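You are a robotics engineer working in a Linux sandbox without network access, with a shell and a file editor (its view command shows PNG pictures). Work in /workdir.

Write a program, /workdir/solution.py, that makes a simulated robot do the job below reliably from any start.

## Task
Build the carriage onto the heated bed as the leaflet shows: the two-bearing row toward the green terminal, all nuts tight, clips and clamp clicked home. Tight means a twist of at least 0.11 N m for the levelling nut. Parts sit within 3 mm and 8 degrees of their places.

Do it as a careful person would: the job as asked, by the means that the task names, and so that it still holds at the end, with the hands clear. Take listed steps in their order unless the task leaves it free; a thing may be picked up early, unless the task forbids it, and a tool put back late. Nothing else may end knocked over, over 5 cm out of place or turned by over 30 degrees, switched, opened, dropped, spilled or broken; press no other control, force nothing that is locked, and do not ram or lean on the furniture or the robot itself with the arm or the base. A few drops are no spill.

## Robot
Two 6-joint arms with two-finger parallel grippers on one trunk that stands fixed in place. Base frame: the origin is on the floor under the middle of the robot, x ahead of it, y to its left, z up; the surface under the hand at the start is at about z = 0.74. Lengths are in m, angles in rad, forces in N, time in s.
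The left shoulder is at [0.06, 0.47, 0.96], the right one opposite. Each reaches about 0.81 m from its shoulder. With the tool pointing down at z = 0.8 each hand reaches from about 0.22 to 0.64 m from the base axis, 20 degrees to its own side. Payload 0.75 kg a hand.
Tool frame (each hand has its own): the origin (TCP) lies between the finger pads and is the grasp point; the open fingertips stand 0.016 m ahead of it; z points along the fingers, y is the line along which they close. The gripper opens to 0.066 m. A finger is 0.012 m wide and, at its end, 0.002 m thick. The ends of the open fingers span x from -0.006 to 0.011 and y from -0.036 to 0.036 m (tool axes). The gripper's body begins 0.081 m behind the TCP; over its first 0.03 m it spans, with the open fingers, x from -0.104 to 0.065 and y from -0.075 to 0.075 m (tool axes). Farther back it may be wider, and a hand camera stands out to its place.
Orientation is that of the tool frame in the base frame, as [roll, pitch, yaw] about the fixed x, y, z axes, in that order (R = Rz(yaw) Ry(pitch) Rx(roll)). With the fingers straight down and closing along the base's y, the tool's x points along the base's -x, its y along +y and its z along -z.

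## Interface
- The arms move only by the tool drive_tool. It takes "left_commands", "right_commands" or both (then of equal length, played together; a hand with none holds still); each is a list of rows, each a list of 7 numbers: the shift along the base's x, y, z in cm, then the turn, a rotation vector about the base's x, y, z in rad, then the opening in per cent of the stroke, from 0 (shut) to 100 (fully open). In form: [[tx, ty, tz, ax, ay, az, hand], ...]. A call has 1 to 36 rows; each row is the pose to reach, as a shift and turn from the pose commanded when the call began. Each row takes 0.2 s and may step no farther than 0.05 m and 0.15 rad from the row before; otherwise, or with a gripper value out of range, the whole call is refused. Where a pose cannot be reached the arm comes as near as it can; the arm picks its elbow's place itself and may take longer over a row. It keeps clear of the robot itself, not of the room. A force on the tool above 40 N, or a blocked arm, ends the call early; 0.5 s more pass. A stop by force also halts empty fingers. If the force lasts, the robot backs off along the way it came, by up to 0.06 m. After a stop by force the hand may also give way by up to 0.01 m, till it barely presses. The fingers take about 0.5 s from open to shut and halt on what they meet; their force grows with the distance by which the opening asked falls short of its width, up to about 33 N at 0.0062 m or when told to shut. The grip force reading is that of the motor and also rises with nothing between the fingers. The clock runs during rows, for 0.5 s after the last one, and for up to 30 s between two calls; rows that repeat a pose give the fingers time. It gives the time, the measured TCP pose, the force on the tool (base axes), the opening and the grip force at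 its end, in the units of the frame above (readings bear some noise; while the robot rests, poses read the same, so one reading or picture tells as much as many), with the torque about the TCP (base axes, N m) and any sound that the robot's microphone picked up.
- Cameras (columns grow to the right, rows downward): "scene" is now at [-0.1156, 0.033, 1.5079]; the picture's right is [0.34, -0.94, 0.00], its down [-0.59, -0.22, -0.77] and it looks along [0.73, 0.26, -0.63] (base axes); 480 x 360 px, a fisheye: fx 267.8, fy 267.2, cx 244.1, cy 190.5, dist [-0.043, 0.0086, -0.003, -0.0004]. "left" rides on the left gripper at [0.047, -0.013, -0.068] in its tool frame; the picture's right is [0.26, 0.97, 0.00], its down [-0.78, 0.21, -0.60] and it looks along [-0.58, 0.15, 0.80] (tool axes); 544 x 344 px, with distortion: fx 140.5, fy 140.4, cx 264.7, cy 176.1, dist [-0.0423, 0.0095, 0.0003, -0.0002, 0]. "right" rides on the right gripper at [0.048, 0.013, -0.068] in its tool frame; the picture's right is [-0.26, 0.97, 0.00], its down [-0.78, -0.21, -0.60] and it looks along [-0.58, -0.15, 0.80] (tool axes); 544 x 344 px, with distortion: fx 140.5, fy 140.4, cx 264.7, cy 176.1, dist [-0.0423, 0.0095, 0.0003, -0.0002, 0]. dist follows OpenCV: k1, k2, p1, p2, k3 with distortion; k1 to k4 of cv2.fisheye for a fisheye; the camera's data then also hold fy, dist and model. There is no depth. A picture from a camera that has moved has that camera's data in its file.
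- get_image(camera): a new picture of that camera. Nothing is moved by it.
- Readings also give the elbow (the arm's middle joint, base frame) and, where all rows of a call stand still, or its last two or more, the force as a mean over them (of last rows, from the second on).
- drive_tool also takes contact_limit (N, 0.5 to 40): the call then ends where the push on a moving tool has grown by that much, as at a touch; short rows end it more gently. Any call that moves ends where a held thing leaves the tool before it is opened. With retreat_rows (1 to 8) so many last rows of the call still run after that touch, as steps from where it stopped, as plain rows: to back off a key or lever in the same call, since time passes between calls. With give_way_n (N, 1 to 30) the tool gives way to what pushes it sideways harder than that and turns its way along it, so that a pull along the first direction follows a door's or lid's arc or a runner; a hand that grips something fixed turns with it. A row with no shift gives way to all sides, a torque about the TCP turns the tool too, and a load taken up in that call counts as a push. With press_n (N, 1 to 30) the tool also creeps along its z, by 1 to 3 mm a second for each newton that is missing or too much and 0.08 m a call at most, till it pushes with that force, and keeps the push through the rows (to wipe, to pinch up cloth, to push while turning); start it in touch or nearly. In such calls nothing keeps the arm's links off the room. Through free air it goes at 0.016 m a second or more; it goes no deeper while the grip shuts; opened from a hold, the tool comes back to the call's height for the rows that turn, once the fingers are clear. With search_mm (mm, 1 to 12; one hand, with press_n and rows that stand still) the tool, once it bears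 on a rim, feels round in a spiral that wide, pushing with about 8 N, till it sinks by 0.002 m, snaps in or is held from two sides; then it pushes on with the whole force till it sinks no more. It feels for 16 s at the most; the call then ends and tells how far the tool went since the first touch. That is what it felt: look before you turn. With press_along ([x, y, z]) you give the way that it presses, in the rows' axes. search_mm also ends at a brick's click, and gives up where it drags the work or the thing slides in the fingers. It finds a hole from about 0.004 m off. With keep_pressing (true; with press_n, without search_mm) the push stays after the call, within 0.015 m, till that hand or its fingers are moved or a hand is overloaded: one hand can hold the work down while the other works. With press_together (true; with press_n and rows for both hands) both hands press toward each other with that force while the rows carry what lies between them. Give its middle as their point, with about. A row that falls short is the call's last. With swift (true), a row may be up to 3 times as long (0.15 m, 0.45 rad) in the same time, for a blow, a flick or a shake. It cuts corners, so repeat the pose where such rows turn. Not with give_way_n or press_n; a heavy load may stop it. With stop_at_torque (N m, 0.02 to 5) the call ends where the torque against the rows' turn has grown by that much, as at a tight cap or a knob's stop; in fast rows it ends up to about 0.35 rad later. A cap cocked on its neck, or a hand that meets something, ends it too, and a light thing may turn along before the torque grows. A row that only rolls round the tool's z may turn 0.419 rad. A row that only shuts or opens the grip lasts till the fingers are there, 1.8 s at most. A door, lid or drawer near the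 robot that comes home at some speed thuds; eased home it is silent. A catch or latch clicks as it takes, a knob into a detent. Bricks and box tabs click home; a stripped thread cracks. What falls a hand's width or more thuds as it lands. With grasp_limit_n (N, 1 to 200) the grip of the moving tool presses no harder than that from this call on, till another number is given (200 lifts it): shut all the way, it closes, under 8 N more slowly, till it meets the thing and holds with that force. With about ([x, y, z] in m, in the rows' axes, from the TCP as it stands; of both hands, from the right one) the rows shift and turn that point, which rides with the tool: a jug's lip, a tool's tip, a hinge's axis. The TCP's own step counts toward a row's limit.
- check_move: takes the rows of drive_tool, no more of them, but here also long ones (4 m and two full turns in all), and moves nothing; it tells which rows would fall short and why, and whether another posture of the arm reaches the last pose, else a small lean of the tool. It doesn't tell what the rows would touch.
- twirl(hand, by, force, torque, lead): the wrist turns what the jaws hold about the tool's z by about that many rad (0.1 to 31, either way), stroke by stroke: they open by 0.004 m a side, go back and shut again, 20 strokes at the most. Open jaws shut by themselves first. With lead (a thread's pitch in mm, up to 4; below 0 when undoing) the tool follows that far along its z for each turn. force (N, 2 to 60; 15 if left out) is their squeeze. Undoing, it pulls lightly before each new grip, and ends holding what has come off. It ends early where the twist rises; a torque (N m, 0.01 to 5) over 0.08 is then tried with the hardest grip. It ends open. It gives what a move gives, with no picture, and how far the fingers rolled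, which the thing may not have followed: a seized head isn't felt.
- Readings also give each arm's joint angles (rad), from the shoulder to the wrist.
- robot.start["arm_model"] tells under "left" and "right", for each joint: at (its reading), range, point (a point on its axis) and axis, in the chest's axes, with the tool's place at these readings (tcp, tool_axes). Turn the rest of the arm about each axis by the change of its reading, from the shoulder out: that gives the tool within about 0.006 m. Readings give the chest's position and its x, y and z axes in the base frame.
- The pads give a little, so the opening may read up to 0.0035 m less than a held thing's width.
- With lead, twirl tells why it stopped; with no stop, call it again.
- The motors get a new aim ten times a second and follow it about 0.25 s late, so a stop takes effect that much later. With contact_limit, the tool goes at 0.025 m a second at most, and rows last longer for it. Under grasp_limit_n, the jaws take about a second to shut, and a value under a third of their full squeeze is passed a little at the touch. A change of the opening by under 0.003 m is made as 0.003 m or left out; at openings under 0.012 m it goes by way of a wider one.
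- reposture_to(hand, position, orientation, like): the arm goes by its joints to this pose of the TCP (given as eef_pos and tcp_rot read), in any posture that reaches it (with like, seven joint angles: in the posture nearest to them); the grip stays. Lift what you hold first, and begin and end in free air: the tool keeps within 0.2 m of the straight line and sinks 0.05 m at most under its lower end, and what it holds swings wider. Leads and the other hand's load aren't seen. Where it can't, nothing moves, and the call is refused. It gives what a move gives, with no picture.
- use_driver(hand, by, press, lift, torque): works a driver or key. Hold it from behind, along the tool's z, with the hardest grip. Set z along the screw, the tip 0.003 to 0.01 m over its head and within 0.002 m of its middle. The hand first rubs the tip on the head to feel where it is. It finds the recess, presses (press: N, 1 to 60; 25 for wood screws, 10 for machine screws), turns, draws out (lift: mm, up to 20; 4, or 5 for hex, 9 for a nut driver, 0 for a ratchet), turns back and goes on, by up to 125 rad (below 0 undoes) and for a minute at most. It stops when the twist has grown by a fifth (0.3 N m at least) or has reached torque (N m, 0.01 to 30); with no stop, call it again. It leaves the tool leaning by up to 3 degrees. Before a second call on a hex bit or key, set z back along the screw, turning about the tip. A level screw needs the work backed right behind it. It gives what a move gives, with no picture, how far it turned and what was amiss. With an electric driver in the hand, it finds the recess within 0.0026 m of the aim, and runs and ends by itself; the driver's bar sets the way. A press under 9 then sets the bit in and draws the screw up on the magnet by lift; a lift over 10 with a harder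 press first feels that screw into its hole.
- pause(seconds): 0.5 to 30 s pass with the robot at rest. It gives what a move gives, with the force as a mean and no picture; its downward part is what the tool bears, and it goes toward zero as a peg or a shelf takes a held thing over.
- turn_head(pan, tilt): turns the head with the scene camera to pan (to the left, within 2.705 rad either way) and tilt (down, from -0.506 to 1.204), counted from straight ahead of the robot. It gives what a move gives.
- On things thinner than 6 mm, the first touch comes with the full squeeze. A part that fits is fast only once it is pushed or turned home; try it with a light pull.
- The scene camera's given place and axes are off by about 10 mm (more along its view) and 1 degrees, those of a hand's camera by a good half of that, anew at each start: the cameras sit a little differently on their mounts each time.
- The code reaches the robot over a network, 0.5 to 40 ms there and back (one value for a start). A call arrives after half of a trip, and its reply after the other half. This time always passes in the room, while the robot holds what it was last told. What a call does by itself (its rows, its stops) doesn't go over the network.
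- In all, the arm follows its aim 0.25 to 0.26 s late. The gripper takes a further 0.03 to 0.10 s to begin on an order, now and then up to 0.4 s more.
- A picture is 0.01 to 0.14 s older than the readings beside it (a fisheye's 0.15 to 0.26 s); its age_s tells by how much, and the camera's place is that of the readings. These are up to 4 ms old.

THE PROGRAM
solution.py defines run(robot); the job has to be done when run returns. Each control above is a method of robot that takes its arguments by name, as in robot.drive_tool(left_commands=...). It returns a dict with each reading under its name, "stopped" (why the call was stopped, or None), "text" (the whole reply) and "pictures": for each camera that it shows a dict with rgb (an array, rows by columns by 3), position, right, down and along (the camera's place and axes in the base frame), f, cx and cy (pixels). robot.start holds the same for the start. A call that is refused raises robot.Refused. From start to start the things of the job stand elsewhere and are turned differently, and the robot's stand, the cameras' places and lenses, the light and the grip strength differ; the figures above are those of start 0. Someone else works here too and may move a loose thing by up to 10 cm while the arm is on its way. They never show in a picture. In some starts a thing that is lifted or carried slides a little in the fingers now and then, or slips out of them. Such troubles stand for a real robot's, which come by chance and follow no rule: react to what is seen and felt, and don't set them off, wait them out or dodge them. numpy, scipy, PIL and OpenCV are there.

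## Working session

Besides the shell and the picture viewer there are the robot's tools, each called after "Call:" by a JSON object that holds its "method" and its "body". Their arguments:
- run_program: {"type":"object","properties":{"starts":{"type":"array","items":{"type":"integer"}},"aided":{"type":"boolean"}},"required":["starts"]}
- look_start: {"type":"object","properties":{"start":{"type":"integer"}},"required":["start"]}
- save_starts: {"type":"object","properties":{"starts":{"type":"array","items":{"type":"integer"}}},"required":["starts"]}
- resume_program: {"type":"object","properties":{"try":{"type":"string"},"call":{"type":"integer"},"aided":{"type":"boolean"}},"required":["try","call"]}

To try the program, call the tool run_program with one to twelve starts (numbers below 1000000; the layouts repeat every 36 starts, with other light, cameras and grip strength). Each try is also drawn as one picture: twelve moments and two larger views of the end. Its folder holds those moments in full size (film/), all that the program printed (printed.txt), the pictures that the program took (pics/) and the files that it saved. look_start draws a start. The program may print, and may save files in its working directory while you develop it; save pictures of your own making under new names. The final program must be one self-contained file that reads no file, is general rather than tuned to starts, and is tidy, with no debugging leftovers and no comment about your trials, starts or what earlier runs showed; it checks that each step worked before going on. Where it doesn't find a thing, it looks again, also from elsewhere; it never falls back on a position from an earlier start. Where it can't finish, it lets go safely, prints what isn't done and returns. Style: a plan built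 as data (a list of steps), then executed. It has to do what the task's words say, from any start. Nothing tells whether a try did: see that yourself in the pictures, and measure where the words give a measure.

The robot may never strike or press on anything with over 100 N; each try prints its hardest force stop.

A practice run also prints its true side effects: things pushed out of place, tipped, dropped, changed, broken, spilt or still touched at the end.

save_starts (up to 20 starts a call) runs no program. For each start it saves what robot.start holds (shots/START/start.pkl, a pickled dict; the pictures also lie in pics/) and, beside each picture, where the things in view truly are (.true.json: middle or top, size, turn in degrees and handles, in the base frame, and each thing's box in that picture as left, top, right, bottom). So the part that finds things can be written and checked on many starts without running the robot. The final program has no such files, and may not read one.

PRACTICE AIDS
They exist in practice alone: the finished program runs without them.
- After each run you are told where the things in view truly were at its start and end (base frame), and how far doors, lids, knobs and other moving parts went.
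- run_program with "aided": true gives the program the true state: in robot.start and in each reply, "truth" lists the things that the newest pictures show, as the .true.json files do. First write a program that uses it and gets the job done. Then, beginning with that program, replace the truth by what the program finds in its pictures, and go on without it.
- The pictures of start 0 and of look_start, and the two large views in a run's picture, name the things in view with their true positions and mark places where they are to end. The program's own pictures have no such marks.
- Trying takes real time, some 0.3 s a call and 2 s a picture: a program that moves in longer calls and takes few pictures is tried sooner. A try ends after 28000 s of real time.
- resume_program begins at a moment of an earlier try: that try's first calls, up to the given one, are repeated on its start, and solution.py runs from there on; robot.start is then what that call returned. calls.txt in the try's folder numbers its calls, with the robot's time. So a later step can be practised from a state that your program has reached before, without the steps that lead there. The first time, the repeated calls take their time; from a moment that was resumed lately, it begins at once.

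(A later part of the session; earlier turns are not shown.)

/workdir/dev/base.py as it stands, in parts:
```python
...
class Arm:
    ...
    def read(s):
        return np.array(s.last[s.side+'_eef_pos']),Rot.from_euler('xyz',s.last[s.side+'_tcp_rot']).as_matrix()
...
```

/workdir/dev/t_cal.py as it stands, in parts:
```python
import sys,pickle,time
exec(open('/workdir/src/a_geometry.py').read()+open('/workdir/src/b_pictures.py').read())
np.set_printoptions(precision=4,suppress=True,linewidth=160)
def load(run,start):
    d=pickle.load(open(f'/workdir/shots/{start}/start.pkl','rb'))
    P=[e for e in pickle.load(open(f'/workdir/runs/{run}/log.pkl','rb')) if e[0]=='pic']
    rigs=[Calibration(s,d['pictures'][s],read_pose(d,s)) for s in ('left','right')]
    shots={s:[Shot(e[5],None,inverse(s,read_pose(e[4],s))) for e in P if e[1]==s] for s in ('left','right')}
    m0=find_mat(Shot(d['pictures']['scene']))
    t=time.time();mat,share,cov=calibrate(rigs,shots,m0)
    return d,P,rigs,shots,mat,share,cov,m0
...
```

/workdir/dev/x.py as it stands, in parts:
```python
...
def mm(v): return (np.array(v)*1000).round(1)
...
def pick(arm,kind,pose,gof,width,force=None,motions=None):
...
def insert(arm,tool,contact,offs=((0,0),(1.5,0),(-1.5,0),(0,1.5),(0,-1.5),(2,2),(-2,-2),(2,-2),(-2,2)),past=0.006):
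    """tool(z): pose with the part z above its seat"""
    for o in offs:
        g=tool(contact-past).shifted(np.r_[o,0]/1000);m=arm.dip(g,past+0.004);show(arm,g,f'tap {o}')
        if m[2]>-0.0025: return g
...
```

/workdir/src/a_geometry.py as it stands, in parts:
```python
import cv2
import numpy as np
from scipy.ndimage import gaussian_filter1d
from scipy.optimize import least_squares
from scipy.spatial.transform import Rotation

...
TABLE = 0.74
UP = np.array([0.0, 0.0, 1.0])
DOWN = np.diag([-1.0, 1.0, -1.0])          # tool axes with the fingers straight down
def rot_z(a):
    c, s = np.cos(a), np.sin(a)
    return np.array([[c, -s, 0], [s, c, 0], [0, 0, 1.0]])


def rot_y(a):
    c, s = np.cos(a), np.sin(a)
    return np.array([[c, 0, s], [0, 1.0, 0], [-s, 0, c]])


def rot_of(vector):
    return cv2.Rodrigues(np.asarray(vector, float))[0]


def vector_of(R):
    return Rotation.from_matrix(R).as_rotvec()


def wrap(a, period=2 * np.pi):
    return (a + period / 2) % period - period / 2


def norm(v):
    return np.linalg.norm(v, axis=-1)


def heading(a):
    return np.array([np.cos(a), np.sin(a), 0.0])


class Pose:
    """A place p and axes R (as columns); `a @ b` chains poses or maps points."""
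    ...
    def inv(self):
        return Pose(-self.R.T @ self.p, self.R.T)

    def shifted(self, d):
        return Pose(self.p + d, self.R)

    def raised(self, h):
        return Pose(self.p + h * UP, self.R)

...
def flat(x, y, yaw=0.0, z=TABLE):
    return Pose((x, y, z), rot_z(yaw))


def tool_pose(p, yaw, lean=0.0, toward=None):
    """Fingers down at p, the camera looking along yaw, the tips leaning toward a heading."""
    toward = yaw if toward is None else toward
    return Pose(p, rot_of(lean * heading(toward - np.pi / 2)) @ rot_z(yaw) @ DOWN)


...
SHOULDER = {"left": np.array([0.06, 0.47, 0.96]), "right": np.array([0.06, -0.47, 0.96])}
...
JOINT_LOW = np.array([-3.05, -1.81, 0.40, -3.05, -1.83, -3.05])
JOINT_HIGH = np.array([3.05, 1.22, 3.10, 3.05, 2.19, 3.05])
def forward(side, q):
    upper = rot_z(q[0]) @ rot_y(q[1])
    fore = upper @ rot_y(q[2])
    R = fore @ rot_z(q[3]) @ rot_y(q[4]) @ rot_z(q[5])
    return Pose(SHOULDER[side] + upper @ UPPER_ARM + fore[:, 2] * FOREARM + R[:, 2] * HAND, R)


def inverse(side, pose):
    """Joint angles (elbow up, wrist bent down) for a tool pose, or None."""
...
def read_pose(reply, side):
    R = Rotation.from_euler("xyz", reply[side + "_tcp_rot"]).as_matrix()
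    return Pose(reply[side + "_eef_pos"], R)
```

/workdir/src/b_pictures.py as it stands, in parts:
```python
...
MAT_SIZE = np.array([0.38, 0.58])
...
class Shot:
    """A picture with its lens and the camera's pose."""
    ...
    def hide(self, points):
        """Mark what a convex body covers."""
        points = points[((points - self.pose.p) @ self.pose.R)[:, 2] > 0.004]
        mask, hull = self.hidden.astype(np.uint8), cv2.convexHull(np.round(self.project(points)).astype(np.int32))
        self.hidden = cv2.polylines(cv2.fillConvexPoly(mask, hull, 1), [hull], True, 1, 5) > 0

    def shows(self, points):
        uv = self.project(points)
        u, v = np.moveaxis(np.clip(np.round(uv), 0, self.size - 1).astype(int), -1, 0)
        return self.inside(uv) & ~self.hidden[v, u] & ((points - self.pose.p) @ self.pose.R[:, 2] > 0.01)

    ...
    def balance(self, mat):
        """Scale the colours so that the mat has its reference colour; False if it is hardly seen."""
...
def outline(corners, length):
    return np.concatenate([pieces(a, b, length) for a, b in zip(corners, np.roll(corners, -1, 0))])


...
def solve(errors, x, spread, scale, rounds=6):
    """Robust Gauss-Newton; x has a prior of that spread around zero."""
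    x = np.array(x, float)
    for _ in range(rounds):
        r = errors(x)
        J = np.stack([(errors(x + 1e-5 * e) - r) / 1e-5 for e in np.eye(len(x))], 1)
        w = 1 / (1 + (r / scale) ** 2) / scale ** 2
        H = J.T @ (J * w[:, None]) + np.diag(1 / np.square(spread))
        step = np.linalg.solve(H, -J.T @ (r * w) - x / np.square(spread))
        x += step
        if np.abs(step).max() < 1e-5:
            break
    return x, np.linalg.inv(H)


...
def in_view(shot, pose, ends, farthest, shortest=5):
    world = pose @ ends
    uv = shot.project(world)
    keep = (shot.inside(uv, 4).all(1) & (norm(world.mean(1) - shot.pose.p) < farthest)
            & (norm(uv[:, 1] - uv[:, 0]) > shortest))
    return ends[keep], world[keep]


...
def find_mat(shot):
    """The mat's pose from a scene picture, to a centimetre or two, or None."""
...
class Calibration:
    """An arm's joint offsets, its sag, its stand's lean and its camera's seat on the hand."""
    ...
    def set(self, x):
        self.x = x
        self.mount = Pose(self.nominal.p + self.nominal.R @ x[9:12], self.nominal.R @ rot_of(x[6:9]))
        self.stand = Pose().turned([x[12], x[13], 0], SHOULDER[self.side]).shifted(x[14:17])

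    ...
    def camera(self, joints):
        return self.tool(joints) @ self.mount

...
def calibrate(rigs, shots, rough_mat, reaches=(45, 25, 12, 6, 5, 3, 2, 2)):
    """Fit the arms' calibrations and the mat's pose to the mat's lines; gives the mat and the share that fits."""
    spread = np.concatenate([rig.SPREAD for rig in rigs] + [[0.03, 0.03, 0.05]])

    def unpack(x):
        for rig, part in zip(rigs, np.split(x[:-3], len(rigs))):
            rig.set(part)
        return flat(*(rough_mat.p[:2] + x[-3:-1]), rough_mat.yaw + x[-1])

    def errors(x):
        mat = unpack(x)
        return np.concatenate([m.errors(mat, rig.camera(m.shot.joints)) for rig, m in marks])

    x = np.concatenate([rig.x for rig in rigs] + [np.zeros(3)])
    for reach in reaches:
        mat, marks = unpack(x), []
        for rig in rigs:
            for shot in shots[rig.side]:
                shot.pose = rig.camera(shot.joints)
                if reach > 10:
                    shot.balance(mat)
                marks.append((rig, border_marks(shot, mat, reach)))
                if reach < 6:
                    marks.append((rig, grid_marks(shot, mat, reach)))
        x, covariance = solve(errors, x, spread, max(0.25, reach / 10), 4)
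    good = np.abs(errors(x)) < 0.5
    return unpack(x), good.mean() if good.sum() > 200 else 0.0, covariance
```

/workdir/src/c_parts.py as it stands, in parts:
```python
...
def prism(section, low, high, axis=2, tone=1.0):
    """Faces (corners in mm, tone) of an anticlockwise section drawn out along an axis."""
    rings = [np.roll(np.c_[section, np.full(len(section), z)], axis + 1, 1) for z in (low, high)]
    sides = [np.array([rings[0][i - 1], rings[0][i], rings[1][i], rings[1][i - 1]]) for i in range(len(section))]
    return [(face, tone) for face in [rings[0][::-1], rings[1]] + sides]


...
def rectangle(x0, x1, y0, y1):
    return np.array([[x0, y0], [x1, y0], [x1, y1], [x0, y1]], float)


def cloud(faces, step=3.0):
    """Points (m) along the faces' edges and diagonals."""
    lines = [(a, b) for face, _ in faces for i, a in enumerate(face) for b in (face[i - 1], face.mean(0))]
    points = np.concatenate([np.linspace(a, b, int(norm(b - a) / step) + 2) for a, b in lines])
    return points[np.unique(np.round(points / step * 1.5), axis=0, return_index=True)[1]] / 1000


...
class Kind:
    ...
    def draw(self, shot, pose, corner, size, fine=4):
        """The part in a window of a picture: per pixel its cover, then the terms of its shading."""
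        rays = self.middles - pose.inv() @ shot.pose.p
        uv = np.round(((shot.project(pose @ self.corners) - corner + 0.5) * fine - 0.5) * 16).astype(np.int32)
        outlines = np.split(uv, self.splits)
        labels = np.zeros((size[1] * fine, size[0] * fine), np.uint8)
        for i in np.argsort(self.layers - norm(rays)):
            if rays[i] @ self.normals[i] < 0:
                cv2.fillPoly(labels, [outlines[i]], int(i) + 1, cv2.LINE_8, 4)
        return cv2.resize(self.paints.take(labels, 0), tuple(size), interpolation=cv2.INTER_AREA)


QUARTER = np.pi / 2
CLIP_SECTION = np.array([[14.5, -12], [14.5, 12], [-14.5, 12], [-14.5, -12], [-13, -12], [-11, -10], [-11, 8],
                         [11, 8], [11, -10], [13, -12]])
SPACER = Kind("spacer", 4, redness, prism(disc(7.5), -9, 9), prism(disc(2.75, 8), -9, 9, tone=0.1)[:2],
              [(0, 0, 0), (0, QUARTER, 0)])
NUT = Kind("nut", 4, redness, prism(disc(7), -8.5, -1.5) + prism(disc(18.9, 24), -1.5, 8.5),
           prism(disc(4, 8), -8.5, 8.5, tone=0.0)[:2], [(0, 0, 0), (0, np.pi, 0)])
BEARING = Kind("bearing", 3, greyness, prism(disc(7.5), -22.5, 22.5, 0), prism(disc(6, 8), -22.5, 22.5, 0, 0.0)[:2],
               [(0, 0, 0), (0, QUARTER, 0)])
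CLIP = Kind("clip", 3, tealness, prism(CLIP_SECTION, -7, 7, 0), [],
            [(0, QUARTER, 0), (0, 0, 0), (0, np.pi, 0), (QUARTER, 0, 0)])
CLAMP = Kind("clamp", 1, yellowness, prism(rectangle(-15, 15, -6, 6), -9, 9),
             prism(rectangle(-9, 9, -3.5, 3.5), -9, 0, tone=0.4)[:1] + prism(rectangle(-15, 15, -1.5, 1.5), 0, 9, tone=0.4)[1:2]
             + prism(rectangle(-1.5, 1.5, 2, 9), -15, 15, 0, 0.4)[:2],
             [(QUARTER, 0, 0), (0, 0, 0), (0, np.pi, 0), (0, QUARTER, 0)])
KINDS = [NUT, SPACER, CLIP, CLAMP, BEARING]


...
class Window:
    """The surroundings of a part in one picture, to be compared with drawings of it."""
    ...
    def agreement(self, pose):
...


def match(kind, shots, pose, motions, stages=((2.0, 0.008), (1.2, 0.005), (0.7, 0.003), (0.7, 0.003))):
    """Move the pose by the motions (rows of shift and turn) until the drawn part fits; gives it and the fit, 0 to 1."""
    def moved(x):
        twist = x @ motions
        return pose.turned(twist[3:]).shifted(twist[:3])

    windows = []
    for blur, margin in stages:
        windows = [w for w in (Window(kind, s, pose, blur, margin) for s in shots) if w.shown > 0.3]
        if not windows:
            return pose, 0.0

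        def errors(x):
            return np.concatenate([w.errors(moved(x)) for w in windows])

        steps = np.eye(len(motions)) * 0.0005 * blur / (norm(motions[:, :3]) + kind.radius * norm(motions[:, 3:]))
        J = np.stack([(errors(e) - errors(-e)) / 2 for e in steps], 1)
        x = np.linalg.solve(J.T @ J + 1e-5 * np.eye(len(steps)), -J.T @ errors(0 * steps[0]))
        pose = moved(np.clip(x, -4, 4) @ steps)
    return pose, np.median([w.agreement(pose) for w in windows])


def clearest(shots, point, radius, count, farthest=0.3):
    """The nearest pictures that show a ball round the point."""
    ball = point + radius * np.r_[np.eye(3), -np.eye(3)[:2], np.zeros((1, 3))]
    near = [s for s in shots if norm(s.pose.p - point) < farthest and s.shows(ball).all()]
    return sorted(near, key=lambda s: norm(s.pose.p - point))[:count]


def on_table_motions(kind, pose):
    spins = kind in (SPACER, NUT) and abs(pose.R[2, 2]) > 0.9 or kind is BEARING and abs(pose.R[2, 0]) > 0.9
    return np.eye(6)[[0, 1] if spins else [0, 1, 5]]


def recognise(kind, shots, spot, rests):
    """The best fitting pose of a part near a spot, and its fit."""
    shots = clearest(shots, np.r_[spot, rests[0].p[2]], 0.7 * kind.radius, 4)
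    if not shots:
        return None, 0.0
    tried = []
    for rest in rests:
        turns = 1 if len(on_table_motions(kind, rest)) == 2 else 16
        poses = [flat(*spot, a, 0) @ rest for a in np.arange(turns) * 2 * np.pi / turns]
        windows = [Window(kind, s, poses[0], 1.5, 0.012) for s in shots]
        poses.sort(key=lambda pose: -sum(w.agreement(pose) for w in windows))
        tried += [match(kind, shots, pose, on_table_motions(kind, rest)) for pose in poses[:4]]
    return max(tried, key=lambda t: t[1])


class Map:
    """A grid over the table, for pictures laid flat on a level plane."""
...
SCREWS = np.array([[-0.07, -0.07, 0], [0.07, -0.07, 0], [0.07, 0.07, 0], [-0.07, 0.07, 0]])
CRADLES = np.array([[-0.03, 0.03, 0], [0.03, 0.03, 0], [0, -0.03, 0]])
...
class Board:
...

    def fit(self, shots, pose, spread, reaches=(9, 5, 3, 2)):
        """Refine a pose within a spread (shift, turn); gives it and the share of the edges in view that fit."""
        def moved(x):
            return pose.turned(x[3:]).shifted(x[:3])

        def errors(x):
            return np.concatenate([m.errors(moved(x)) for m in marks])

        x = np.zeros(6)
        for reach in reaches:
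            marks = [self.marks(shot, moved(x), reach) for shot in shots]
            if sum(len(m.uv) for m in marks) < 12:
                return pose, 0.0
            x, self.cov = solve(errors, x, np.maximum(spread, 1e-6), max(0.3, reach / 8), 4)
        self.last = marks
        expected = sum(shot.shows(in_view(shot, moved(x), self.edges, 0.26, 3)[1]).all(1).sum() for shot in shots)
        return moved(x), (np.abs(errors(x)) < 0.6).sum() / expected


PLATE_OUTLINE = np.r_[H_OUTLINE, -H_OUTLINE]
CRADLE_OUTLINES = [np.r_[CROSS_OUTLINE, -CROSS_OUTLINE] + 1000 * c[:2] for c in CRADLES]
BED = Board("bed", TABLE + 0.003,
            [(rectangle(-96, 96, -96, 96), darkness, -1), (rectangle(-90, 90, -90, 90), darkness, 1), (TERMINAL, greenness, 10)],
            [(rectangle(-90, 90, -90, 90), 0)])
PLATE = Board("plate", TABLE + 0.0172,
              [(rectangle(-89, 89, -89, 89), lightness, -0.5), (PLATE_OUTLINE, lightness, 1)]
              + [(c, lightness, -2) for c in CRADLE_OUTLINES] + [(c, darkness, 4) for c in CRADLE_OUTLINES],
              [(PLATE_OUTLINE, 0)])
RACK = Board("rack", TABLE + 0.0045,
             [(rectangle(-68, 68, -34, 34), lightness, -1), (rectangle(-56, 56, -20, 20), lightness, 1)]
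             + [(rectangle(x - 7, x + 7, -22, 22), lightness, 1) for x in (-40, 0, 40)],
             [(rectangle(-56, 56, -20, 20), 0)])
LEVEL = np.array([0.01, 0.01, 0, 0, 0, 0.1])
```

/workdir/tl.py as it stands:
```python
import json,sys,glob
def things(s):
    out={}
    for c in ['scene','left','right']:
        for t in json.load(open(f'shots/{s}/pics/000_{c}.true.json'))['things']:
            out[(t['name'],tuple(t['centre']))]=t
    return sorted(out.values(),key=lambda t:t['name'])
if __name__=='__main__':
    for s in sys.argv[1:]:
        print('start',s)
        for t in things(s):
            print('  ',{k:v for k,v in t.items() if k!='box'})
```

```bash
cd /workdir; mkdir -p old && cp -r src old/src1 && python3 - <<'E'
import re
p='src/c_parts.py';s=open(p).read()
a=s.index('def match(kind');b=s.index('def clearest')
s=s[:a]+s[b:]
s=s.replace('''        return cv2.resize(self.paints.take(labels, 0), tuple(size), interpolation=cv2.INTER_AREA)
''','''        return cv2.resize(self.paints.take(labels, 0), tuple(size), interpolation=cv2.INTER_AREA)

    def fit(self, shots, pose, motions, stages=((2.0, 0.008), (1.2, 0.005), (0.7, 0.003), (0.7, 0.003))):
        """Move the pose until the drawn part matches the pictures; gives it and the agreement, 0 to 1."""
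        x = np.zeros(len(motions))
        for blur, margin in stages:
            windows = [w for w in (Window(self, s, nudged(pose, x @ motions), blur, margin) for s in shots) if w.shown > 0.3]
            if not windows:
                return pose, 0.0

            def errors(x):
                return np.concatenate([w.errors(nudged(pose, x @ motions)) for w in windows])

            steps = 0.0005 * blur / (norm(motions[:, :3]) + self.radius * norm(motions[:, 3:]))
            J = np.stack([(errors(x + e) - errors(x - e)) / 2 for e in np.diag(steps)], 1) / steps
            change = np.linalg.solve(J.T @ J + 0.002 * np.eye(len(x)), -J.T @ errors(x) - 0.002 * x)
            x = x + np.clip(change, -4 * steps, 4 * steps)
        pose = nudged(pose, x @ motions)
        return pose, np.median([w.agreement(pose) for w in windows])
''')
a=s.index('def on_table_motions');b=s.index('def recognise')
s=s[:a]+'''def sliding(kind, pose):
    """The motions that show in a part which lies on something level."""
    spins = kind in (SPACER, NUT) and abs(pose.R[2, 2]) > 0.9 or kind is BEARING and abs(pose.R[2, 0]) > 0.9
    return leeway(0.01, 0, 0, 0 if spins else 0.3)


'''+s[b:]
s=s.replace('len(on_table_motions(kind, rest))','len(sliding(kind, rest))').replace('match(kind, shots, pose, on_table_motions(kind, rest))','kind.fit(shots, pose, sliding(kind, rest))')
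a=s.index('    def fit(self, shots, pose, spread');b=s.index('PLATE_OUTLINE =')
s=s[:a]+'''    def fit(self, shots, pose, motions, reaches=(9, 5, 3, 2)):
        """Move the pose until the edges match the pictures; gives it and the share of those in view that do."""
        def errors(x):
            return np.concatenate([m.errors(nudged(pose, x @ motions)) for m in marks])

        x = np.zeros(len(motions))
        for reach in reaches:
            marks = [self.marks(shot, nudged(pose, x @ motions), reach) for shot in shots]
            if sum(len(m.uv) for m in marks) < 12:
                return pose, 0.0
            x = solve(errors, x, np.ones(len(x)), max(0.3, reach / 8), 4)
        found = nudged(pose, x @ motions)
        expected = sum(shot.shows(in_view(shot, found, self.edges, 0.26, 3)[1]).all(1).sum() for shot in shots)
        self.last = marks  #D
        return found, (np.abs(errors(x)) < 0.6).sum() / max(expected, 12)


'''+s[b:]
s=s.replace('LEVEL = np.array([0.01, 0.01, 0, 0, 0, 0.1])','')
open(p,'w').write(s.rstrip()+'\n')
p='src/b_pictures.py';s=open(p).read()
s=s.replace('    return x, np.linalg.inv(H)','    return x').replace('x, covariance = solve(','x = solve(').replace(' else 0.0, covariance',' else 0.0')
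open(p,'w').write(s)
p='src/a_geometry.py';s=open(p).read()
s=s.replace('''def tool_pose(''','''def leeway(level, height, tilt, turn):
    """Rows of shift and turn by which a pose may be off, each as large as is likely."""
    sizes = np.array([level, level, height, tilt, tilt, turn], float)
    return np.diag(sizes)[sizes > 0]


def nudged(pose, motion):
    return pose.turned(motion[3:]).shifted(motion[:3])


def tool_pose(''')
s=s.replace('from scipy.optimize import least_squares','from scipy.optimize import linear_sum_assignment').replace('from scipy.spatial.transform','from scipy.spatial import cKDTree\nfrom scipy.spatial.transform')
s=s.replace('import cv2\n','from collections import namedtuple\nfrom itertools import product\n\nimport cv2\n',1)
open(p,'w').write(s)
E
cat > src/d_arm.py <<'E'
# ---------------------------------------------------------------- moving an arm

STROKE = 0.066
TRAVEL = TABLE + 0.095                                       # the tool's height on its way over the table
PLAY = np.array([3.5, 12.0, 8.0, 2.0, 3.0, 5.5]) * 1e-3      # half of each joint's dead band
STIFFNESS = np.array([43, 125, 110, 78, 37, 10.4])
ROLL = np.eye(6)[5]
TIP = np.array([0.003, 0, 0.016])
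FINGER = np.array([[16, -3, 9, 2], [0, -11, 11, 8], [-20, -18, 15, 16.5], [-48, -26, 26, 25], [-76, -28, 28, 30]])
BODY = np.concatenate([cloud(prism(rectangle(*block[:4]), *block[4:]), 12) for block in (
    (-28, 28, -75, 75, -110, -76), (20, 66, -25, 25, -110, -70),
    (-120, -20, -46, 46, -140, -94), (-40, 40, -40, 40, -240, -110))])


def finger(opening, sign):
    """Points on a finger in the tool's frame; FINGER holds z, least x, greatest x and thickness in mm."""
    z = np.arange(16, -77, -4.0)
    x0, x1, thick = (np.interp(-z, -FINGER[:, 0], FINGER[:, i]) for i in (1, 2, 3))
    return np.concatenate([np.c_[x0 + a * (x1 - x0), sign * (500 * opening + b * thick), z]
                           for a in (0, 0.25, 0.5, 0.75, 1) for b in (0, 1)]) / 1000


def fingers(*openings):
    return np.concatenate([finger(opening, sign) for opening in openings for sign in (-1, 1)])


class Trouble(Exception):
    """A step did not work out."""


def jacobian(side, q):
    here = forward(side, q).p
    return np.array([forward(side, q + 1e-6 * e).p - here for e in np.eye(6)]).T / 1e-6


def sag(q):
    """How far its own weight pulls each joint off its aim."""
    fore = rot_y(q[1] + q[2])
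    wrist = fore @ rot_z(q[3])
    hand = wrist @ rot_y(q[4]) @ rot_z(q[5])
    along, across = np.cross(UP, hand[:, 2]), np.cross(UP, hand[:, 0])
    return 1e-3 * np.array([0, 27.1 * np.sin(q[1] + 0.196) + 4.0 * fore[0, 2], 9.4 * fore[0, 2] + 1.5 * along[1],
                            (6.4 * along + 2.1 * across) @ fore[:, 2], (4.4 * along + 1.5 * across) @ wrist[:, 1],
                            -16.5 * across @ hand[:, 2]])


def margin_of(q):
    """How far the joints stay from their limits and the wrist from lying straight; negative if out of reach."""
    return -1.0 if q is None else min((q - JOINT_LOW).min(), (JOINT_HIGH - q).min(), q[4] - 0.25)


def drive(robot, aims, **options):
    """Send joint aims, a list for each arm, as the rows of one call; gives why it stopped."""
    reply = robot.drive_tool(**{arm.side + "_commands": arm.rows(aims[arm]) for arm in aims}, **options)
    for arm in aims:
        arm.take(reply)
        arm.aim = aims[arm][-1].copy()
        if "is now the measured one" in reply["text"]:
            arm.aim, arm.play = arm.joints.copy(), np.clip(sag(arm.joints), -PLAY, PLAY)
    if reply["stopped"] or reply.get("heard"): say("   !", robot.n, reply["stopped"], reply.get("heard"), "is now the measured one" in reply["text"])  #D
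    return reply["stopped"]


class Arm:
    """One arm, steered in true poses through its calibration and the sag and play of its joints."""

    def __init__(self, robot, side):
        self.robot, self.side, self.sign = robot, side, np.sign(SHOULDER[side][1])
        self.rig = Calibration(side, robot.start["pictures"][side], read_pose(robot.start, side))
        self.opening, self.play, self.bias = STROKE, np.zeros(6), np.zeros(6)
        self.load, self.hold, self.sounds = None, None, ""
        self.take(robot.start)
        self.aim = inverse(side, Pose(forward(side, self.joints - sag(self.joints)).p, DOWN))

    def take(self, reply):
        q = inverse(self.side, read_pose(reply, self.side))
        if q is None:
            mirror = -self.sign
            q = np.array(reply[self.side + "_joint angles"])[[0, 1, 3, 4, 5, 6]] * [mirror, 1, 1, mirror, 1, mirror]
        self.joints, self.width = q, reply[self.side + "_width"]
        self.force = np.array(reply[self.side + "_ft_force"])
        self.twist = -np.dot(reply[self.side + "_ft_torque"], self.pose.R[:, 2])
        self.sounds += str(reply.get("heard") or "")

    @property
    def pose(self):
        return self.rig.tool(self.joints)

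    def outward(self, point):
        d = point - SHOULDER[self.side]
        return np.arctan2(d[1], d[0])

    def slack(self, pose):
        return margin_of(self.rig.joints_for(pose))

    def strain(self, pose):
        """How awkward it is to come down from the travel height to this pose."""
        q = self.rig.joints_for(pose)
        slack = margin_of(q) if margin_of(q) < 0.06 else min(margin_of(q), self.slack(above(pose)))
        return np.inf if slack < 0.06 else 4 * max(0, 0.4 - slack) ** 2 + 0.08 * q[3] ** 2

    def joints_for(self, pose):
        q = self.rig.joints_for(pose)
        if q is None:
            raise Trouble("a pose is out of reach")
        return q

    def rows(self, aims):
        start, poses = forward(self.side, self.aim), [forward(self.side, q) for q in aims]
        return [[*(100 * (pose.p - start.p)), *vector_of(pose.R @ start.R.T).round(7),
                 100 * min(1.0, self.opening / STROKE)] for pose in poses]

    def drive(self, aims, **options):
        return drive(self.robot, {self: aims}, **options)

    def route(self, start, goal, step):
        """Joint values along a straight line with an even turn and lean; failing that, by the joints, kept aloft."""
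        first, last = self.rig.joints_for(start), self.joints_for(goal)
        first = self.joints if first is None else first
        a, b = (Rotation.from_matrix(pose.R @ DOWN).as_euler("ZYX") for pose in (start, goal))
        short = wrap(b[0] - a[0])
        for turn in (short, short - np.sign(short) * 2 * np.pi):
            change = np.r_[turn, (b - a)[1:]]
            count = int(max(1, np.ceil(norm(goal.p - start.p) / step), np.ceil(norm(change) / 0.11)))
            path = [self.rig.joints_for(Pose(start.p + s * (goal.p - start.p),
                                             Rotation.from_euler("ZYX", a + s * change).as_matrix() @ DOWN))
                    for s in np.arange(1, count + 1) / count]
            least = min(0.02, margin_of(first), margin_of(last)) - 0.001
            if all(margin_of(q) > least for q in path) and np.abs(np.diff([first] + path, axis=0)).max() < 0.7:
                return path
        shape = np.r_[BODY, fingers(self.opening), self.hold @ self.load.kind.points if self.load else BODY]
        floor = min((pose @ shape)[:, 2].min() for pose in (start, goal))
        path = list(np.linspace(first, last, int(np.abs(last - first).sum() / 0.11) + 2)[1:])
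        for i, pose in enumerate(map(self.rig.tool, path[:-1])):
            lifted = self.rig.joints_for(pose.raised(max(0, floor - (pose @ shape)[:, 2].min())))
            path[i] = lifted if margin_of(lifted) > 0 and np.abs(lifted - path[i]).max() < 0.7 else path[i]
        say("   joint route", self.side, first, last)  #D
        return path

    def aims(self, path):
        """The aims that lead along joint values, taking up each joint's play where it turns back."""
        here, aims = self.aim + sag(self.aim) - self.play, [self.aim]
        for q in path:
            self.play, here = np.clip(self.play + 6 * (q - here), -PLAY, PLAY), q
            aim = q - sag(q) + self.play
            a, b = forward(self.side, aims[-1]), forward(self.side, aim)
            rows = int(max(norm(b.p - a.p) / 0.04, norm(vector_of(b.R @ a.R.T)) / 0.135)) + 1
            aims += list(np.linspace(aims[-1], aim, rows + 1)[1:])
        return aims[1:]

    def follow(self, path, rest=0):
        aims = self.aims(path)
        aims += aims[-1:] * rest
        for i in range(0, len(aims), 36):
            stopped = self.drive(aims[i:i + 36])
            if stopped:
                raise Trouble(f"the {self.side} arm was {stopped}")

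    def move(self, *goals, step=0.03, rest=0):
        """Through free air along straight lines."""
        path, start = [], self.pose
        for goal in goals:
            if norm(goal.p - start.p) + norm(vector_of(goal.R @ start.R.T)) > 1e-4:
                path, start = path + self.route(start, goal, step), goal
        self.follow(path or [self.joints], rest)

    def travel(self, goal, **options):
        """Up to the travel height, across, and down."""
        here = above(self.pose)
        self.move(here if self.slack(here) > -0.05 else here.shifted(-0.02 * heading(self.outward(here.p))),
                  above(goal), goal, **options)

    def dip(self, goal, run_up=0.008):
        """Come down on the goal, each joint from the same side every time."""
        heights = np.r_[run_up + 0.006, np.linspace(run_up, 0, int(np.ceil(run_up / 0.006)) + 1)]
        path = [self.joints_for(goal.raised(h)) + self.bias for h in heights]
        path[0] = path[0] - [0.008, 0, 0.01 * np.sign(path[-1][2] - path[-2][2]), 0.006, 0, 0.01]
        here, over = self.pose, self.rig.tool(path[0])
        rise = [self.joints_for(here.raised(over.p[2] - here.p[2]))] if here.p[2] < over.p[2] - 0.003 else []
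        self.follow(rise + self.route(self.rig.tool(rise[0]) if rise else here, over, 0.03) + path)

    def rehearse(self, goal, times=1):
        """Dip in free air to learn the bias that the next dips have to make up for."""
        self.bias = np.zeros(6)
        for i in range(times):
            self.dip(goal)
            self.bias = self.bias + np.clip(self.joints_for(goal) - self.joints, -0.04, 0.04) / (i + 1)

    def lower(self, goal):
        """Go on from a dip in a straight line."""
        here = self.rig.tool(self.aim + sag(self.aim) - self.play - self.bias)
        self.follow([q + self.bias for q in self.route(here, goal, 0.005)])

    def press(self, force):
        """Lean down on what is touched by about that much more."""
        harder = jacobian(self.side, self.joints).T @ (-0.6 * force * UP) / STIFFNESS
        return self.drive([self.aim + harder / 2, self.aim + harder])

    def relax(self, play=0.0):
        """Aim at where the arm is, so that it no longer presses."""
        self.play = play * self.play
        aim = self.joints - sag(self.joints) + self.play
        self.drive(list(np.linspace(self.aim, aim, int(np.abs(aim - self.aim).sum() / 0.08) + 2)[1:]))

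    def roll(self, angle, **options):
        """Turn the last joint alone, to that angle."""
        by = angle - self.aim[5]
        return self.drive(list(np.linspace(self.aim, self.aim + by * ROLL, int(abs(by) / 0.4) + 2)[1:]), **options)

    def grip(self, opening, force=200):
        self.opening = opening
        self.drive([self.aim], grasp_limit_n=force)
        return self.width

    def look(self, mat=None):
        picture = self.robot.get_image(camera=self.side)["pictures"][self.side]
        shot = Shot(picture, self.rig.camera(self.joints), self.joints)
        for sign in (-1, 1):
            shot.hide(self.pose @ finger(self.width, sign))
        if mat:
            shot.balance(mat)
        return shot


def above(pose):
    return pose.raised(max(0, TRAVEL - pose.p[2]))
E
cat > src/e_bench.py <<'E'
# ---------------------------------------------------------------- how each part is held and where it belongs

LEANS = [0, 0.2, -0.2, 0.4, -0.4, 0.6, -0.6, 0.72, -0.72]
ALL_ROUND = [k * QUARTER + lean for k in range(4) for lean in LEANS]
ALONG_X, ALONG_Y, ALONG_Z = rot_z(QUARTER), np.eye(3), rot_of((QUARTER, 0, 0))
Grasp = namedtuple("Grasp", "tool width fingers")


def pinches(closing, width, height, leans, depth=lambda lean: 0):
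    """Tool poses in a part's frame, the fingertips that deep beyond a point at a height on its z axis."""
    tools = [Pose((0, 0, height), closing @ rot_y(-lean) @ DOWN) @ Pose([0, 0, depth(lean)] - TIP) for lean in leans]
    shape = fingers(width, width + 0.016)
    return [Grasp(tool, width, shape) for tool in tools]


def down_to(below):
    """The depth at which a fingertip's lowest corner lies that far below the point."""
    return lambda lean: (below - 0.006 * abs(np.sin(lean))) / np.cos(lean)


def turns(axis, count, flip=None):
    rounds = [Pose(R=rot_of(np.multiply(axis, 2 * np.pi * k / count))) for k in range(count)]
    return rounds + ([Pose(R=rot_of(np.multiply(flip, np.pi))) @ pose for pose in rounds] if flip else [])


class Fitting:
    """How a kind of part is mounted. Its seats lie on a base; one that is off catches on a rim above its seat."""

    def __init__(self, base, seats, height, rim, symmetries, grasps, regrasps=(), force=200, clicks=False):
        self.base, self.rim, self.symmetries, self.force, self.clicks = base, rim, symmetries, force, clicks
        self.seats = [Pose(seat).raised(height) for seat in seats]
        self.grasps, self.mounting = [*grasps, *regrasps], range(len(grasps))


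MIDDLE = [np.zeros(3)]
NUT_TRAVEL = 0.0045
FITTINGS = {
    SPACER: Fitting(BED, SCREWS, 0.009, 0.037, turns(UP, 16, (1, 0, 0)),
                    pinches(ALONG_Y, 0.015, 0, LEANS + [0.85], down_to(0.0055))),
    PLATE: Fitting(BED, MIDDLE, 0.022, 0.018, [Pose()],
                   [grasp for closing in (ALONG_Y, rot_z(np.pi))
                    for grasp in pinches(closing, 0.004, 0.003, np.arange(-0.5, 0.55, 0.1), down_to(0.002))]),
    NUT: Fitting(BED, SCREWS, 0.036, 0.0095, turns(UP, 16),
                 pinches(ALONG_Y, 0.039, 0.0035, LEANS + [0.85], down_to(0.006))),
    BEARING: Fitting(PLATE, CRADLES, 0.0115, 0.006, turns((1, 0, 0), 32, (0, 0, 1)),
                     pinches(ALONG_X, 0.045, 0, [0], lambda lean: 0.001), force=20),
    CLIP: Fitting(PLATE, CRADLES, 0.012, 0.009, turns(UP, 2), pinches(ALONG_Y, 0.029, 0.003, ALL_ROUND),
                  pinches(ALONG_X, 0.014, 0.007, ALL_ROUND), clicks=True),
    CLAMP: Fitting(PLATE, MIDDLE, 0.009, 0.006, turns(UP, 2), pinches(ALONG_X, 0.030, 0.002, ALL_ROUND),
                   pinches(ALONG_Y, 0.012, 0.002, ALL_ROUND) + pinches(ALONG_Z, 0.018, 0, ALL_ROUND)
                   + pinches(ALONG_Z.T, 0.018, 0, ALL_ROUND), clicks=True)}


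# ---------------------------------------------------------------- what stands on the table

def slab(x0, x1, y0, y1, z=0):
    return np.c_[rectangle(x0, x1, y0, y1), np.full(4, z)] / 1000


BED_SLAB, REST_SLAB, RACK_SLAB = slab(-90, 90, -90, 90, 1), slab(-50, 50, -50, 50, -3), slab(-56, 56, -20, 20)
PLATE_SLABS = [slab(-57, 57, -47.5, 47.5), slab(57, 83, -83, 83), slab(-83, -57, -83, 83)]
BED_FIXTURES = [slab(-15, 15, 70, 82, 11)] + [slab(-2, 2, -2, 2, 37) + screw for screw in SCREWS]
PLATE_FIXTURES = [slab(-7, 7, -2, 2, 6)] + [cradle + block for cradle in CRADLES
                                            for block in (slab(-26, 26, -4, 4, 9), slab(-10, 10, -14, 14, 13))]
RACK_SEATS = [flat(x, 0, QUARTER, 0.0075) for x in (-0.04, 0, 0.04)]
PLATE.points, PLATE.radius, PLATE.rests = np.concatenate(PLATE_SLABS) - 0.003 * UP, 0.118, [flat(0, 0, 0, PLATE.top)]


class Part:
    """A part of the carriage; `seat` is the number of the seat that it is mounted on."""

    def __init__(self, kind, pose, seat=None):
        self.kind, self.pose, self.seat = kind, pose, seat


def cells(points):
    return (points[..., :2] - Map.XY[0, 0]) / Map.STEP


def at(layer, points):
    i, j = np.moveaxis(np.clip(np.round(cells(points)), 0, np.array(Map.X.shape) - 1).astype(int), -1, 0)
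    return layer[i, j]


def heights_of(solids):
    """The map of the tops of convex solids, each given by points."""
    heights = np.zeros(Map.X.shape, np.float32)
    for points in sorted(solids, key=lambda points: points[:, 2].max()):
        hull = cv2.convexHull(np.round(16 * cells(points)[:, ::-1]).astype(np.int32))
        cv2.fillConvexPoly(heights, hull, float(points[:, 2].max()), cv2.LINE_4, 4)
    return heights


def room_around(solids):
    """The map of the distances to the nearest solid."""
    return cv2.distanceTransform((heights_of(solids) == 0).astype(np.uint8), cv2.DIST_L2, 5) * Map.STEP


class Bench:
    """What is known of the things on the table."""

    def __init__(self, mat):
        self.mat, self.bed, self.rest, self.rack, self.plate, self.parts = mat, None, None, None, None, []

    def base(self, kind):
        return self.bed if FITTINGS[kind].base is BED else self.plate.pose

    def seat(self, kind, number):
        return self.base(kind) @ FITTINGS[kind].seats[number]

    def loose(self, kind=None):
        return [part for part in self.parts if part.seat is None and kind in (None, part.kind)]

    def mounted(self, kind=None):
        return [part for part in self.parts if part.seat is not None and kind in (None, part.kind)]

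    def empty_seats(self, kind):
        return sorted(set(range(len(FITTINGS[kind].seats))) - {part.seat for part in self.mounted(kind)})

    def shift_base(self, board, pose):
        """Note that the bed or the mounted plate, and so all that is built on it, is at this pose."""
        change = pose @ (self.bed if board is BED else self.plate.pose).inv()
        self.bed = change @ self.bed
        for part in self.mounted():
            part.pose = change @ part.pose

    def on_mat(self, points, margin=0.0):
        return (np.abs((self.mat.inv() @ points)[..., :2] - MAT_SIZE / 2) < MAT_SIZE / 2 + margin).all(-1)

    def solids(self, without=None, beside=None):
        """All solids, apart from one part and from the small ones that are centred on a point."""
        slabs = [self.bed @ BED_SLAB, self.rest @ REST_SLAB, self.rack @ RACK_SLAB]
        slabs += [self.plate.pose @ points for points in PLATE_SLABS if self.plate is not without]
        small = [self.bed @ points for points in BED_FIXTURES]
        small += [self.plate.pose @ points for points in PLATE_FIXTURES if self.plate is not without]
        small += [part.pose @ part.kind.points for part in self.parts if part not in (without, self.plate)]
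        return slabs + [points for points in small if beside is None or norm((points.mean(0) - beside)[:2]) > 0.008]


class Relief:
    """Judges how tight the room is for a gripper."""

    def __init__(self, mat, solids):
        heights = heights_of(solids)
        grown = [cv2.dilate(heights, cv2.getStructuringElement(cv2.MORPH_ELLIPSE, (n, n))) for n in (3, 9)]
        self.layers, self.to_mat = np.dstack([heights] + grown), mat.inv()

    def crowding(self, tool, shape):
        body = (tool @ BODY) - 0.005 * UP
        points = np.r_[tool @ shape, body]
        touching, tight, near = (at(self.layers, points) - points[:, 2:]).max(0)
        if touching > 0.002 or points[:, 2].min() < TABLE + 0.001:
            return np.inf
        x, y, z = (self.to_mat @ body).T
        beyond = np.maximum(x - MAT_SIZE[0], np.abs(y - MAT_SIZE[1] / 2) - MAT_SIZE[1] / 2 - 0.04)
        return (np.clip(tight / 0.004, 0, 1.2) + 0.3 * np.clip(near / 0.005, 0, 1)
                + 8 * max(0, (2.5 * beyond - z).max()))


# ---------------------------------------------------------------- planning the moves of parts

Move = namedtuple("Move", "cost arm grasp pick place")
DETOUR = 0.9                                                 # the cost of putting a part down on the way


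def options(arms, relief, kind, pose, grasps=None):
    """For each arm and grasp that can serve a part at this pose, the least cost and the tool's pose."""
    fitting, found = FITTINGS[kind], {}
    turned = [pose @ symmetry for symmetry in fitting.symmetries]
    for number, frame in product(range(len(fitting.grasps)) if grasps is None else grasps, turned):
        grasp = fitting.grasps[number]
        tool = frame @ grasp.tool
        if -tool.R[2, 2] < np.cos(0.87) or abs(tool.R[2, 1]) > 0.12:
            continue
        costs = {arm: arm.strain(tool) + 0.5 * (1 - tool.R[2, 2] ** 2) for arm in arms}
        costs = {arm: cost for arm, cost in costs.items() if cost < found.get((arm, number), [np.inf])[0]}
        crowding = relief.crowding(tool, grasp.fingers) if costs else np.inf
        for arm, cost in costs.items():
            if cost + crowding < found.get((arm, number), [np.inf])[0]:
                found[arm, number] = (cost + crowding, tool)
    return found


def cheapest(kind, picks, places):
    moves = [Move(picks[key][0] + places[key][0], key[0], FITTINGS[kind].grasps[key[1]], picks[key][1], places[key][1])
             for key in picks if key in places]
    return min(moves, key=lambda move: move.cost, default=Move(np.inf, None, None, None, None))


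def free_spots(bench, part, reserved, count=6):
    """Places on the mat with room around them, spread out, the handier ones first."""
    room = room_around(bench.solids(part) + reserved)
    points = np.dstack([Map.XY, 0 * Map.X])[::5, ::5].reshape(-1, 3)
    points = points[bench.on_mat(points, -0.03) & (at(room, points) > part.kind.radius + 0.012)]
    reach = np.min([norm((points - shoulder)[:, :2]) for shoulder in SHOULDER.values()], 0)
    costs = (norm((points - part.pose.p)[:, :2]) + np.abs(points[:, 1]) + 4 * np.maximum(0, np.abs(reach - 0.45) - 0.08)
             + 15 * np.maximum(0, part.kind.radius + 0.04 - at(room, points)))
    spots = []
    for point in points[np.argsort(costs)]:
        if len(spots) < count and all(norm(point - spot) > 0.06 for spot in spots):
            spots.append(point)
    return spots


def plan_set_down(arms, bench, part, picks, places=None, reserved=()):
    """The best move to a free spot, from where the part can go on to one of the places, if any are given."""
    kind, relief = part.kind, Relief(bench.mat, bench.solids(part))
    spots = [bench.rest.p * [1, 1, 0]] if kind is PLATE else free_spots(bench, part, list(reserved))
    grasps = sorted({number for _, number in [*picks, *(places or [])]})
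    best = Move(np.inf, None, None, None, None)
    for (rank, spot), rest in product(enumerate(spots), kind.rests[:2] if places else kind.rests[:1]):
        for turn in turns(UP, 1 if len(sliding(kind, rest)) == 2 else 4 if kind is PLATE else 12):
            pose = Pose(spot, turn.R @ (bench.rest.R if kind is PLATE else np.eye(3))) @ rest
            there = options(arms, relief, kind, pose, grasps)
            move = cheapest(kind, picks, there)
            onward = min(cheapest(kind, there, places).cost, 4) if places else 0
            cost = move.cost + onward + 0.04 * rank + DETOUR
            best = move._replace(cost=cost) if cost < best.cost else best
    return best


def plan_mounting(arms, bench, kind):
    """The next part of a kind, its move, and the seat that this leads to (None if it is only set down anew)."""
    parts, seats = bench.loose(kind), bench.empty_seats(kind)
    if not parts:
        raise Trouble(f"no {kind.name} is in sight")
    picks = [options(arms, Relief(bench.mat, bench.solids(part, part.pose.p)), kind, part.pose) for part in parts]
    places = [options(arms, Relief(bench.mat, bench.solids(None, pose.p)), kind, pose, FITTINGS[kind].mounting)
              for pose in (bench.seat(kind, seat) for seat in seats)]
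    moves = [[cheapest(kind, a, b) for b in places] for a in picks]
    costs = np.array([[min(move.cost, 4) if a else 9 for move in row] for row, a in zip(moves, picks)])
    i, k = min(zip(*linear_sum_assignment(costs)), key=lambda pair: costs[pair])
    move, seat = moves[i][k], seats[k]
    if move.cost > DETOUR + 0.6 and picks[i] and places[k]:
        detour = plan_set_down(arms, bench, parts[i], picks[i], places[k])
        move, seat = (detour, None) if detour.cost < move.cost else (move, seat)
    if move.arm is None:
        raise Trouble(f"no way was found to move a {kind.name}")
    return parts[i], move, seat


# ---------------------------------------------------------------- planning where the bed is worked on

UPRIGHT_REACH = 0.59                                         # from a shoulder, with the fingers straight down
BED_RIM = outline(BED_SLAB, 0.01)[:, 0]
Haul = namedtuple("Haul", "path grips")


def screw_reach(bed):
    return np.min([norm((bed @ SCREWS - shoulder)[:, :2]) for shoulder in SHOULDER.values()], 0)


def swept(path):
    return [pose @ BED_SLAB for pose in path]


def in_the_way(bench, path):
    room = room_around(swept(path))
    return [part for part in bench.loose() if part.kind not in (PLATE, BEARING)
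            and at(room, part.pose @ part.kind.points).min() < 0.01]


def screw_grip(arm, relief, points):
    """The cost and the tool's poses for leading a screw's top along points."""
    best, shape = (np.inf, None), fingers(0.02)
    for lean, aside in product((0.2, 0.35, 0.5, 0.65, 0.8), (0, 0.35, -0.35)):
        grasp = flat(0, 0, arm.outward(points.mean(0)) + aside, 0) @ pinches(ALONG_Y, 0, 0.032, [lean], down_to(0.006))[0].tool
        tools = [grasp.shifted(point) for point in points]
        cost = max(arm.strain(tool) + relief.crowding(tool, shape) for tool in tools[::4]) + 0.3 * lean + 0.1 * abs(aside)
        best = min(best, (cost, tools), key=lambda option: option[0])
    return best


def plan_haul(arms, bench):
    """A path for the bed to where every nut can be turned from above, with a screw for each hand to lead it by."""
    bed, tall = bench.bed, np.concatenate(BED_FIXTURES)
    low_room = room_around([bench.rest @ REST_SLAB, bench.rack @ RACK_SLAB])
    high_room = room_around([bench.plate.pose @ points for points in PLATE_SLABS if bench.plate.seat is None])
    loose = np.array([part.pose.p for part in bench.loose() if part.kind not in (PLATE, BEARING)]).reshape(-1, 3)
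    square, hauls = bed.yaw - wrap(bed.yaw, QUARTER), []
    for x, y, turn in product(np.arange(0.33, 0.47, 0.01), np.arange(-0.14, 0.15, 0.01), np.arange(-0.6, 0.65, 0.1)):
        goal = flat(x, y, square + turn, bed.p[2])
        reach, overhang = screw_reach(goal).max(), -0.02 - (bench.mat.inv() @ (goal @ BED_SLAB))[:, 0].min()
        if reach > UPRIGHT_REACH or overhang > 0.03:
            continue
        for bend in (1, 0.5, 2):
            shares = np.linspace(0, 1, 13)
            path = [flat(*(bed.p + (goal.p - bed.p) * [s ** bend, s, 0])[:2], bed.yaw + s * wrap(goal.yaw - bed.yaw), bed.p[2])
                    for s in shares]
            gaps = np.array([min(at(low_room, pose @ BED_RIM).min(), at(high_room, pose @ tall).min()) for pose in path])
            if (gaps >= np.minimum(0.008, gaps[0] - 0.002 + 0.01 * shares)).all():
                crowd = (np.min([np.abs(pose.inv() @ loose)[:, :2].max(1) for pose in path], 0) < 0.115).sum()
                hauls.append((2 * norm(goal.p - bed.p) + 0.5 * abs(wrap(goal.yaw - bed.yaw)) + 0.15 * crowd + 4 * abs(y)
                              + 25 * max(0, reach - 0.565) + 30 * max(0, overhang) + 30 * max(0, 0.02 - gaps[4:].min()), path))
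                break
    relief = Relief(bench.mat, [points for points in bench.solids() if (np.abs(bed.inv() @ points)[:, :2] > 0.093).any()])
    for _, path in sorted(hauls, key=lambda haul: haul[0])[:30]:
        tracks = [np.array([pose @ screw for pose in path]) for screw in SCREWS]
        choices = []
        for pair in ((i, (i + k) % 4) for i in range(4) for k in (1, 3)):
            apart = (tracks[pair[0]] - tracks[pair[1]])[:, 1] * arms[0].sign
            if apart.min() > 0.06:
                costs, grips = zip(*(screw_grip(arm, relief, tracks[i]) for arm, i in zip(arms, pair)))
                gap = min(cKDTree(a @ BODY).query(b @ BODY)[0].min() for a, b in zip(*grips))
                choices.append((sum(costs) if gap > 0.025 else np.inf, grips))
        cost, grips = min(choices, key=lambda choice: choice[0], default=(np.inf, None))
        if cost < np.inf:
            return Haul(path, grips)
    raise Trouble("no way was found to draw the bed nearer")
E
cat > dev/t_plan.py <<'E'
import sys,os;sys.path.insert(0,'/workdir/dev');sys.path.insert(0,'/workdir');os.chdir('/workdir')
from m import *
from tl import things
import time,builtins
def say(*a): pass
import m;m.say=say
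class R: pass
def world(st):
    r=R();r.start=pickle.load(open(f'shots/{st}/start.pkl','rb'));r.n=0
    arms=[Arm(r,s) for s in('right','left')]
    mat=find_mat(Shot(r.start['pictures']['scene']));b=Bench(mat);T=things(st);rng=np.random.default_rng(st)
    for t in T:
        x,y,_=t['centre'];a=np.radians(t['yaw']);n=t['name']
        if 'bed' in n:b.bed=flat(x,y,a,BED.top)
        if 'plate' in n:b.plate=Part(PLATE,flat(x,y,a,PLATE.top));b.rest=b.plate.pose;b.parts.append(b.plate)
        for k,o in((SPACER,0),(NUT,0),(CLIP,np.pi),(CLAMP,0)):
            if n.endswith(k.name): b.parts.append(Part(k,flat(x,y,a+o,0)@k.rests[0]))
    B=[t for t in T if 'linear' in t['name']];b.rack=flat(*np.mean([t['centre'] for t in B],0)[:2],np.radians(B[0]['yaw']),RACK.top)
    b.parts+=[Part(BEARING,b.rack@s) for s in RACK_SEATS]
    for k in(SPACER,CLAMP,CLIP):
        while len(b.loose(k))<k.count:
            p=b.mat@[rng.uniform(0.02,0.3),rng.uniform(0.02,0.56),0]
            if at(room_around(b.solids()),p)>0.035: b.parts.append(Part(k,flat(*p[:2],rng.uniform(0,6.3),0)@k.rests[0]))
    return arms,b
def lean(T): return round(float(np.arccos(-T.R[2,2])*np.sign(-T.R[2,0])),1)
def d(mv): return f'{mv.arm.side[0]}{mv.cost:.1f}({lean(mv.pick)},{lean(mv.place)})'
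def do(part,mv): part.pose=mv.place@mv.pick.inv()@part.pose
if __name__=='__main__':
  for st in map(int,sys.argv[1:]):
    arms,b=world(st);t0=time.time();out=[str(st)]
    try:
        h=plan_haul(arms,b);g=h.path[-1];out.append(f'bed->{g.p[0]:.2f},{g.p[1]:.2f},d{np.degrees(wrap(g.yaw-b.bed.yaw)):.0f} r{screw_reach(g).max():.3f} {time.time()-t0:.0f}s')
        for part in in_the_way(b,h.path):
            mv=plan_set_down(arms,b,part,options(arms,Relief(b.mat,b.solids(part,part.pose.p)),part.kind,part.pose),reserved=swept(h.path))
            if mv.arm is None: raise Trouble('clear '+part.kind.name)
            do(part,mv);out.append(f'c{mv.cost-DETOUR:.1f}')
        b.bed=g
        for k in(SPACER,PLATE,NUT,BEARING,CLIP,CLAMP):
            n=0;out.append('|'+k.name[:4])
            while b.empty_seats(k):
                part,mv,seat=plan_mounting(arms,b,k);do(part,mv);part.seat=seat
                out.append(('*' if seat is None else '')+(d(mv) if mv.cost>1 or k in(PLATE,CLIP,CLAMP) else '.'));n+=1
                if n>9: raise Trouble('loop')
    except Trouble as e: out.append('TROUBLE '+str(e))
    print(*out,f'{time.time()-t0:.0f}s',flush=True)
E
python3 dev/t_plan.py 0 1 7
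```

```text
0 TROUBLE no way was found to draw the bed nearer 5sTraceback (most recent call last):
  File "/workdir/dev/t_plan.py", line 32, in <module>
    h=plan_haul(arms,b);g=h.path[-1];out.append(f'bed->{g.p[0]:.2f},{g.p[1]:.2f},d{np.degrees(wrap(g.yaw-b.bed.yaw)):.0f} r{screw_reach(g).max():.3f} {time.time()-t0:.0f}s')
  File "/workdir/src/e_bench.py", line 304, in plan_haul
    gap = min(cKDTree(a @ BODY).query(b @ BODY)[0].min() for a, b in zip(*grips))
                                                                     ~~~^^^^^^^^
TypeError: 'NoneType' object is not iterable
```

```bash
cd /workdir; python3 - <<'E'
p='src/e_bench.py';s=open(p).read()
s=s.replace('''                gap = min(cKDTree(a @ BODY).query(b @ BODY)[0].min() for a, b in zip(*grips))
                choices.append((sum(costs) if gap > 0.025 else np.inf, grips))
        cost, grips = min(choices, key=lambda choice: choice[0], default=(np.inf, None))
        if cost < np.inf:
            return Haul(path, grips)
''','''                if all(grips) and min(cKDTree(a @ BODY).query(b @ BODY)[0].min() for a, b in zip(*grips)) > 0.025:
                    choices.append((sum(costs), grips))
                elif all(grips): say("gap", min(cKDTree(a @ BODY).query(b @ BODY)[0].min() for a, b in zip(*grips)))  #D
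        if choices:
            return Haul(path, min(choices, key=lambda choice: choice[0])[1])
''')
open(p,'w').write(s)
E
sed -i 's/^def say(\*a): pass/def say(*a): print(*a) if os.environ.get("V") else None/' dev/t_plan.py; V=1 python3 dev/t_plan.py 0 | head -5
```

```text
gap 0.000509173766947681
gap 0.012984258508954894
gap 0.00011376794515100207
gap 0.013118947333941961
gap 0.0004725899024437615
```

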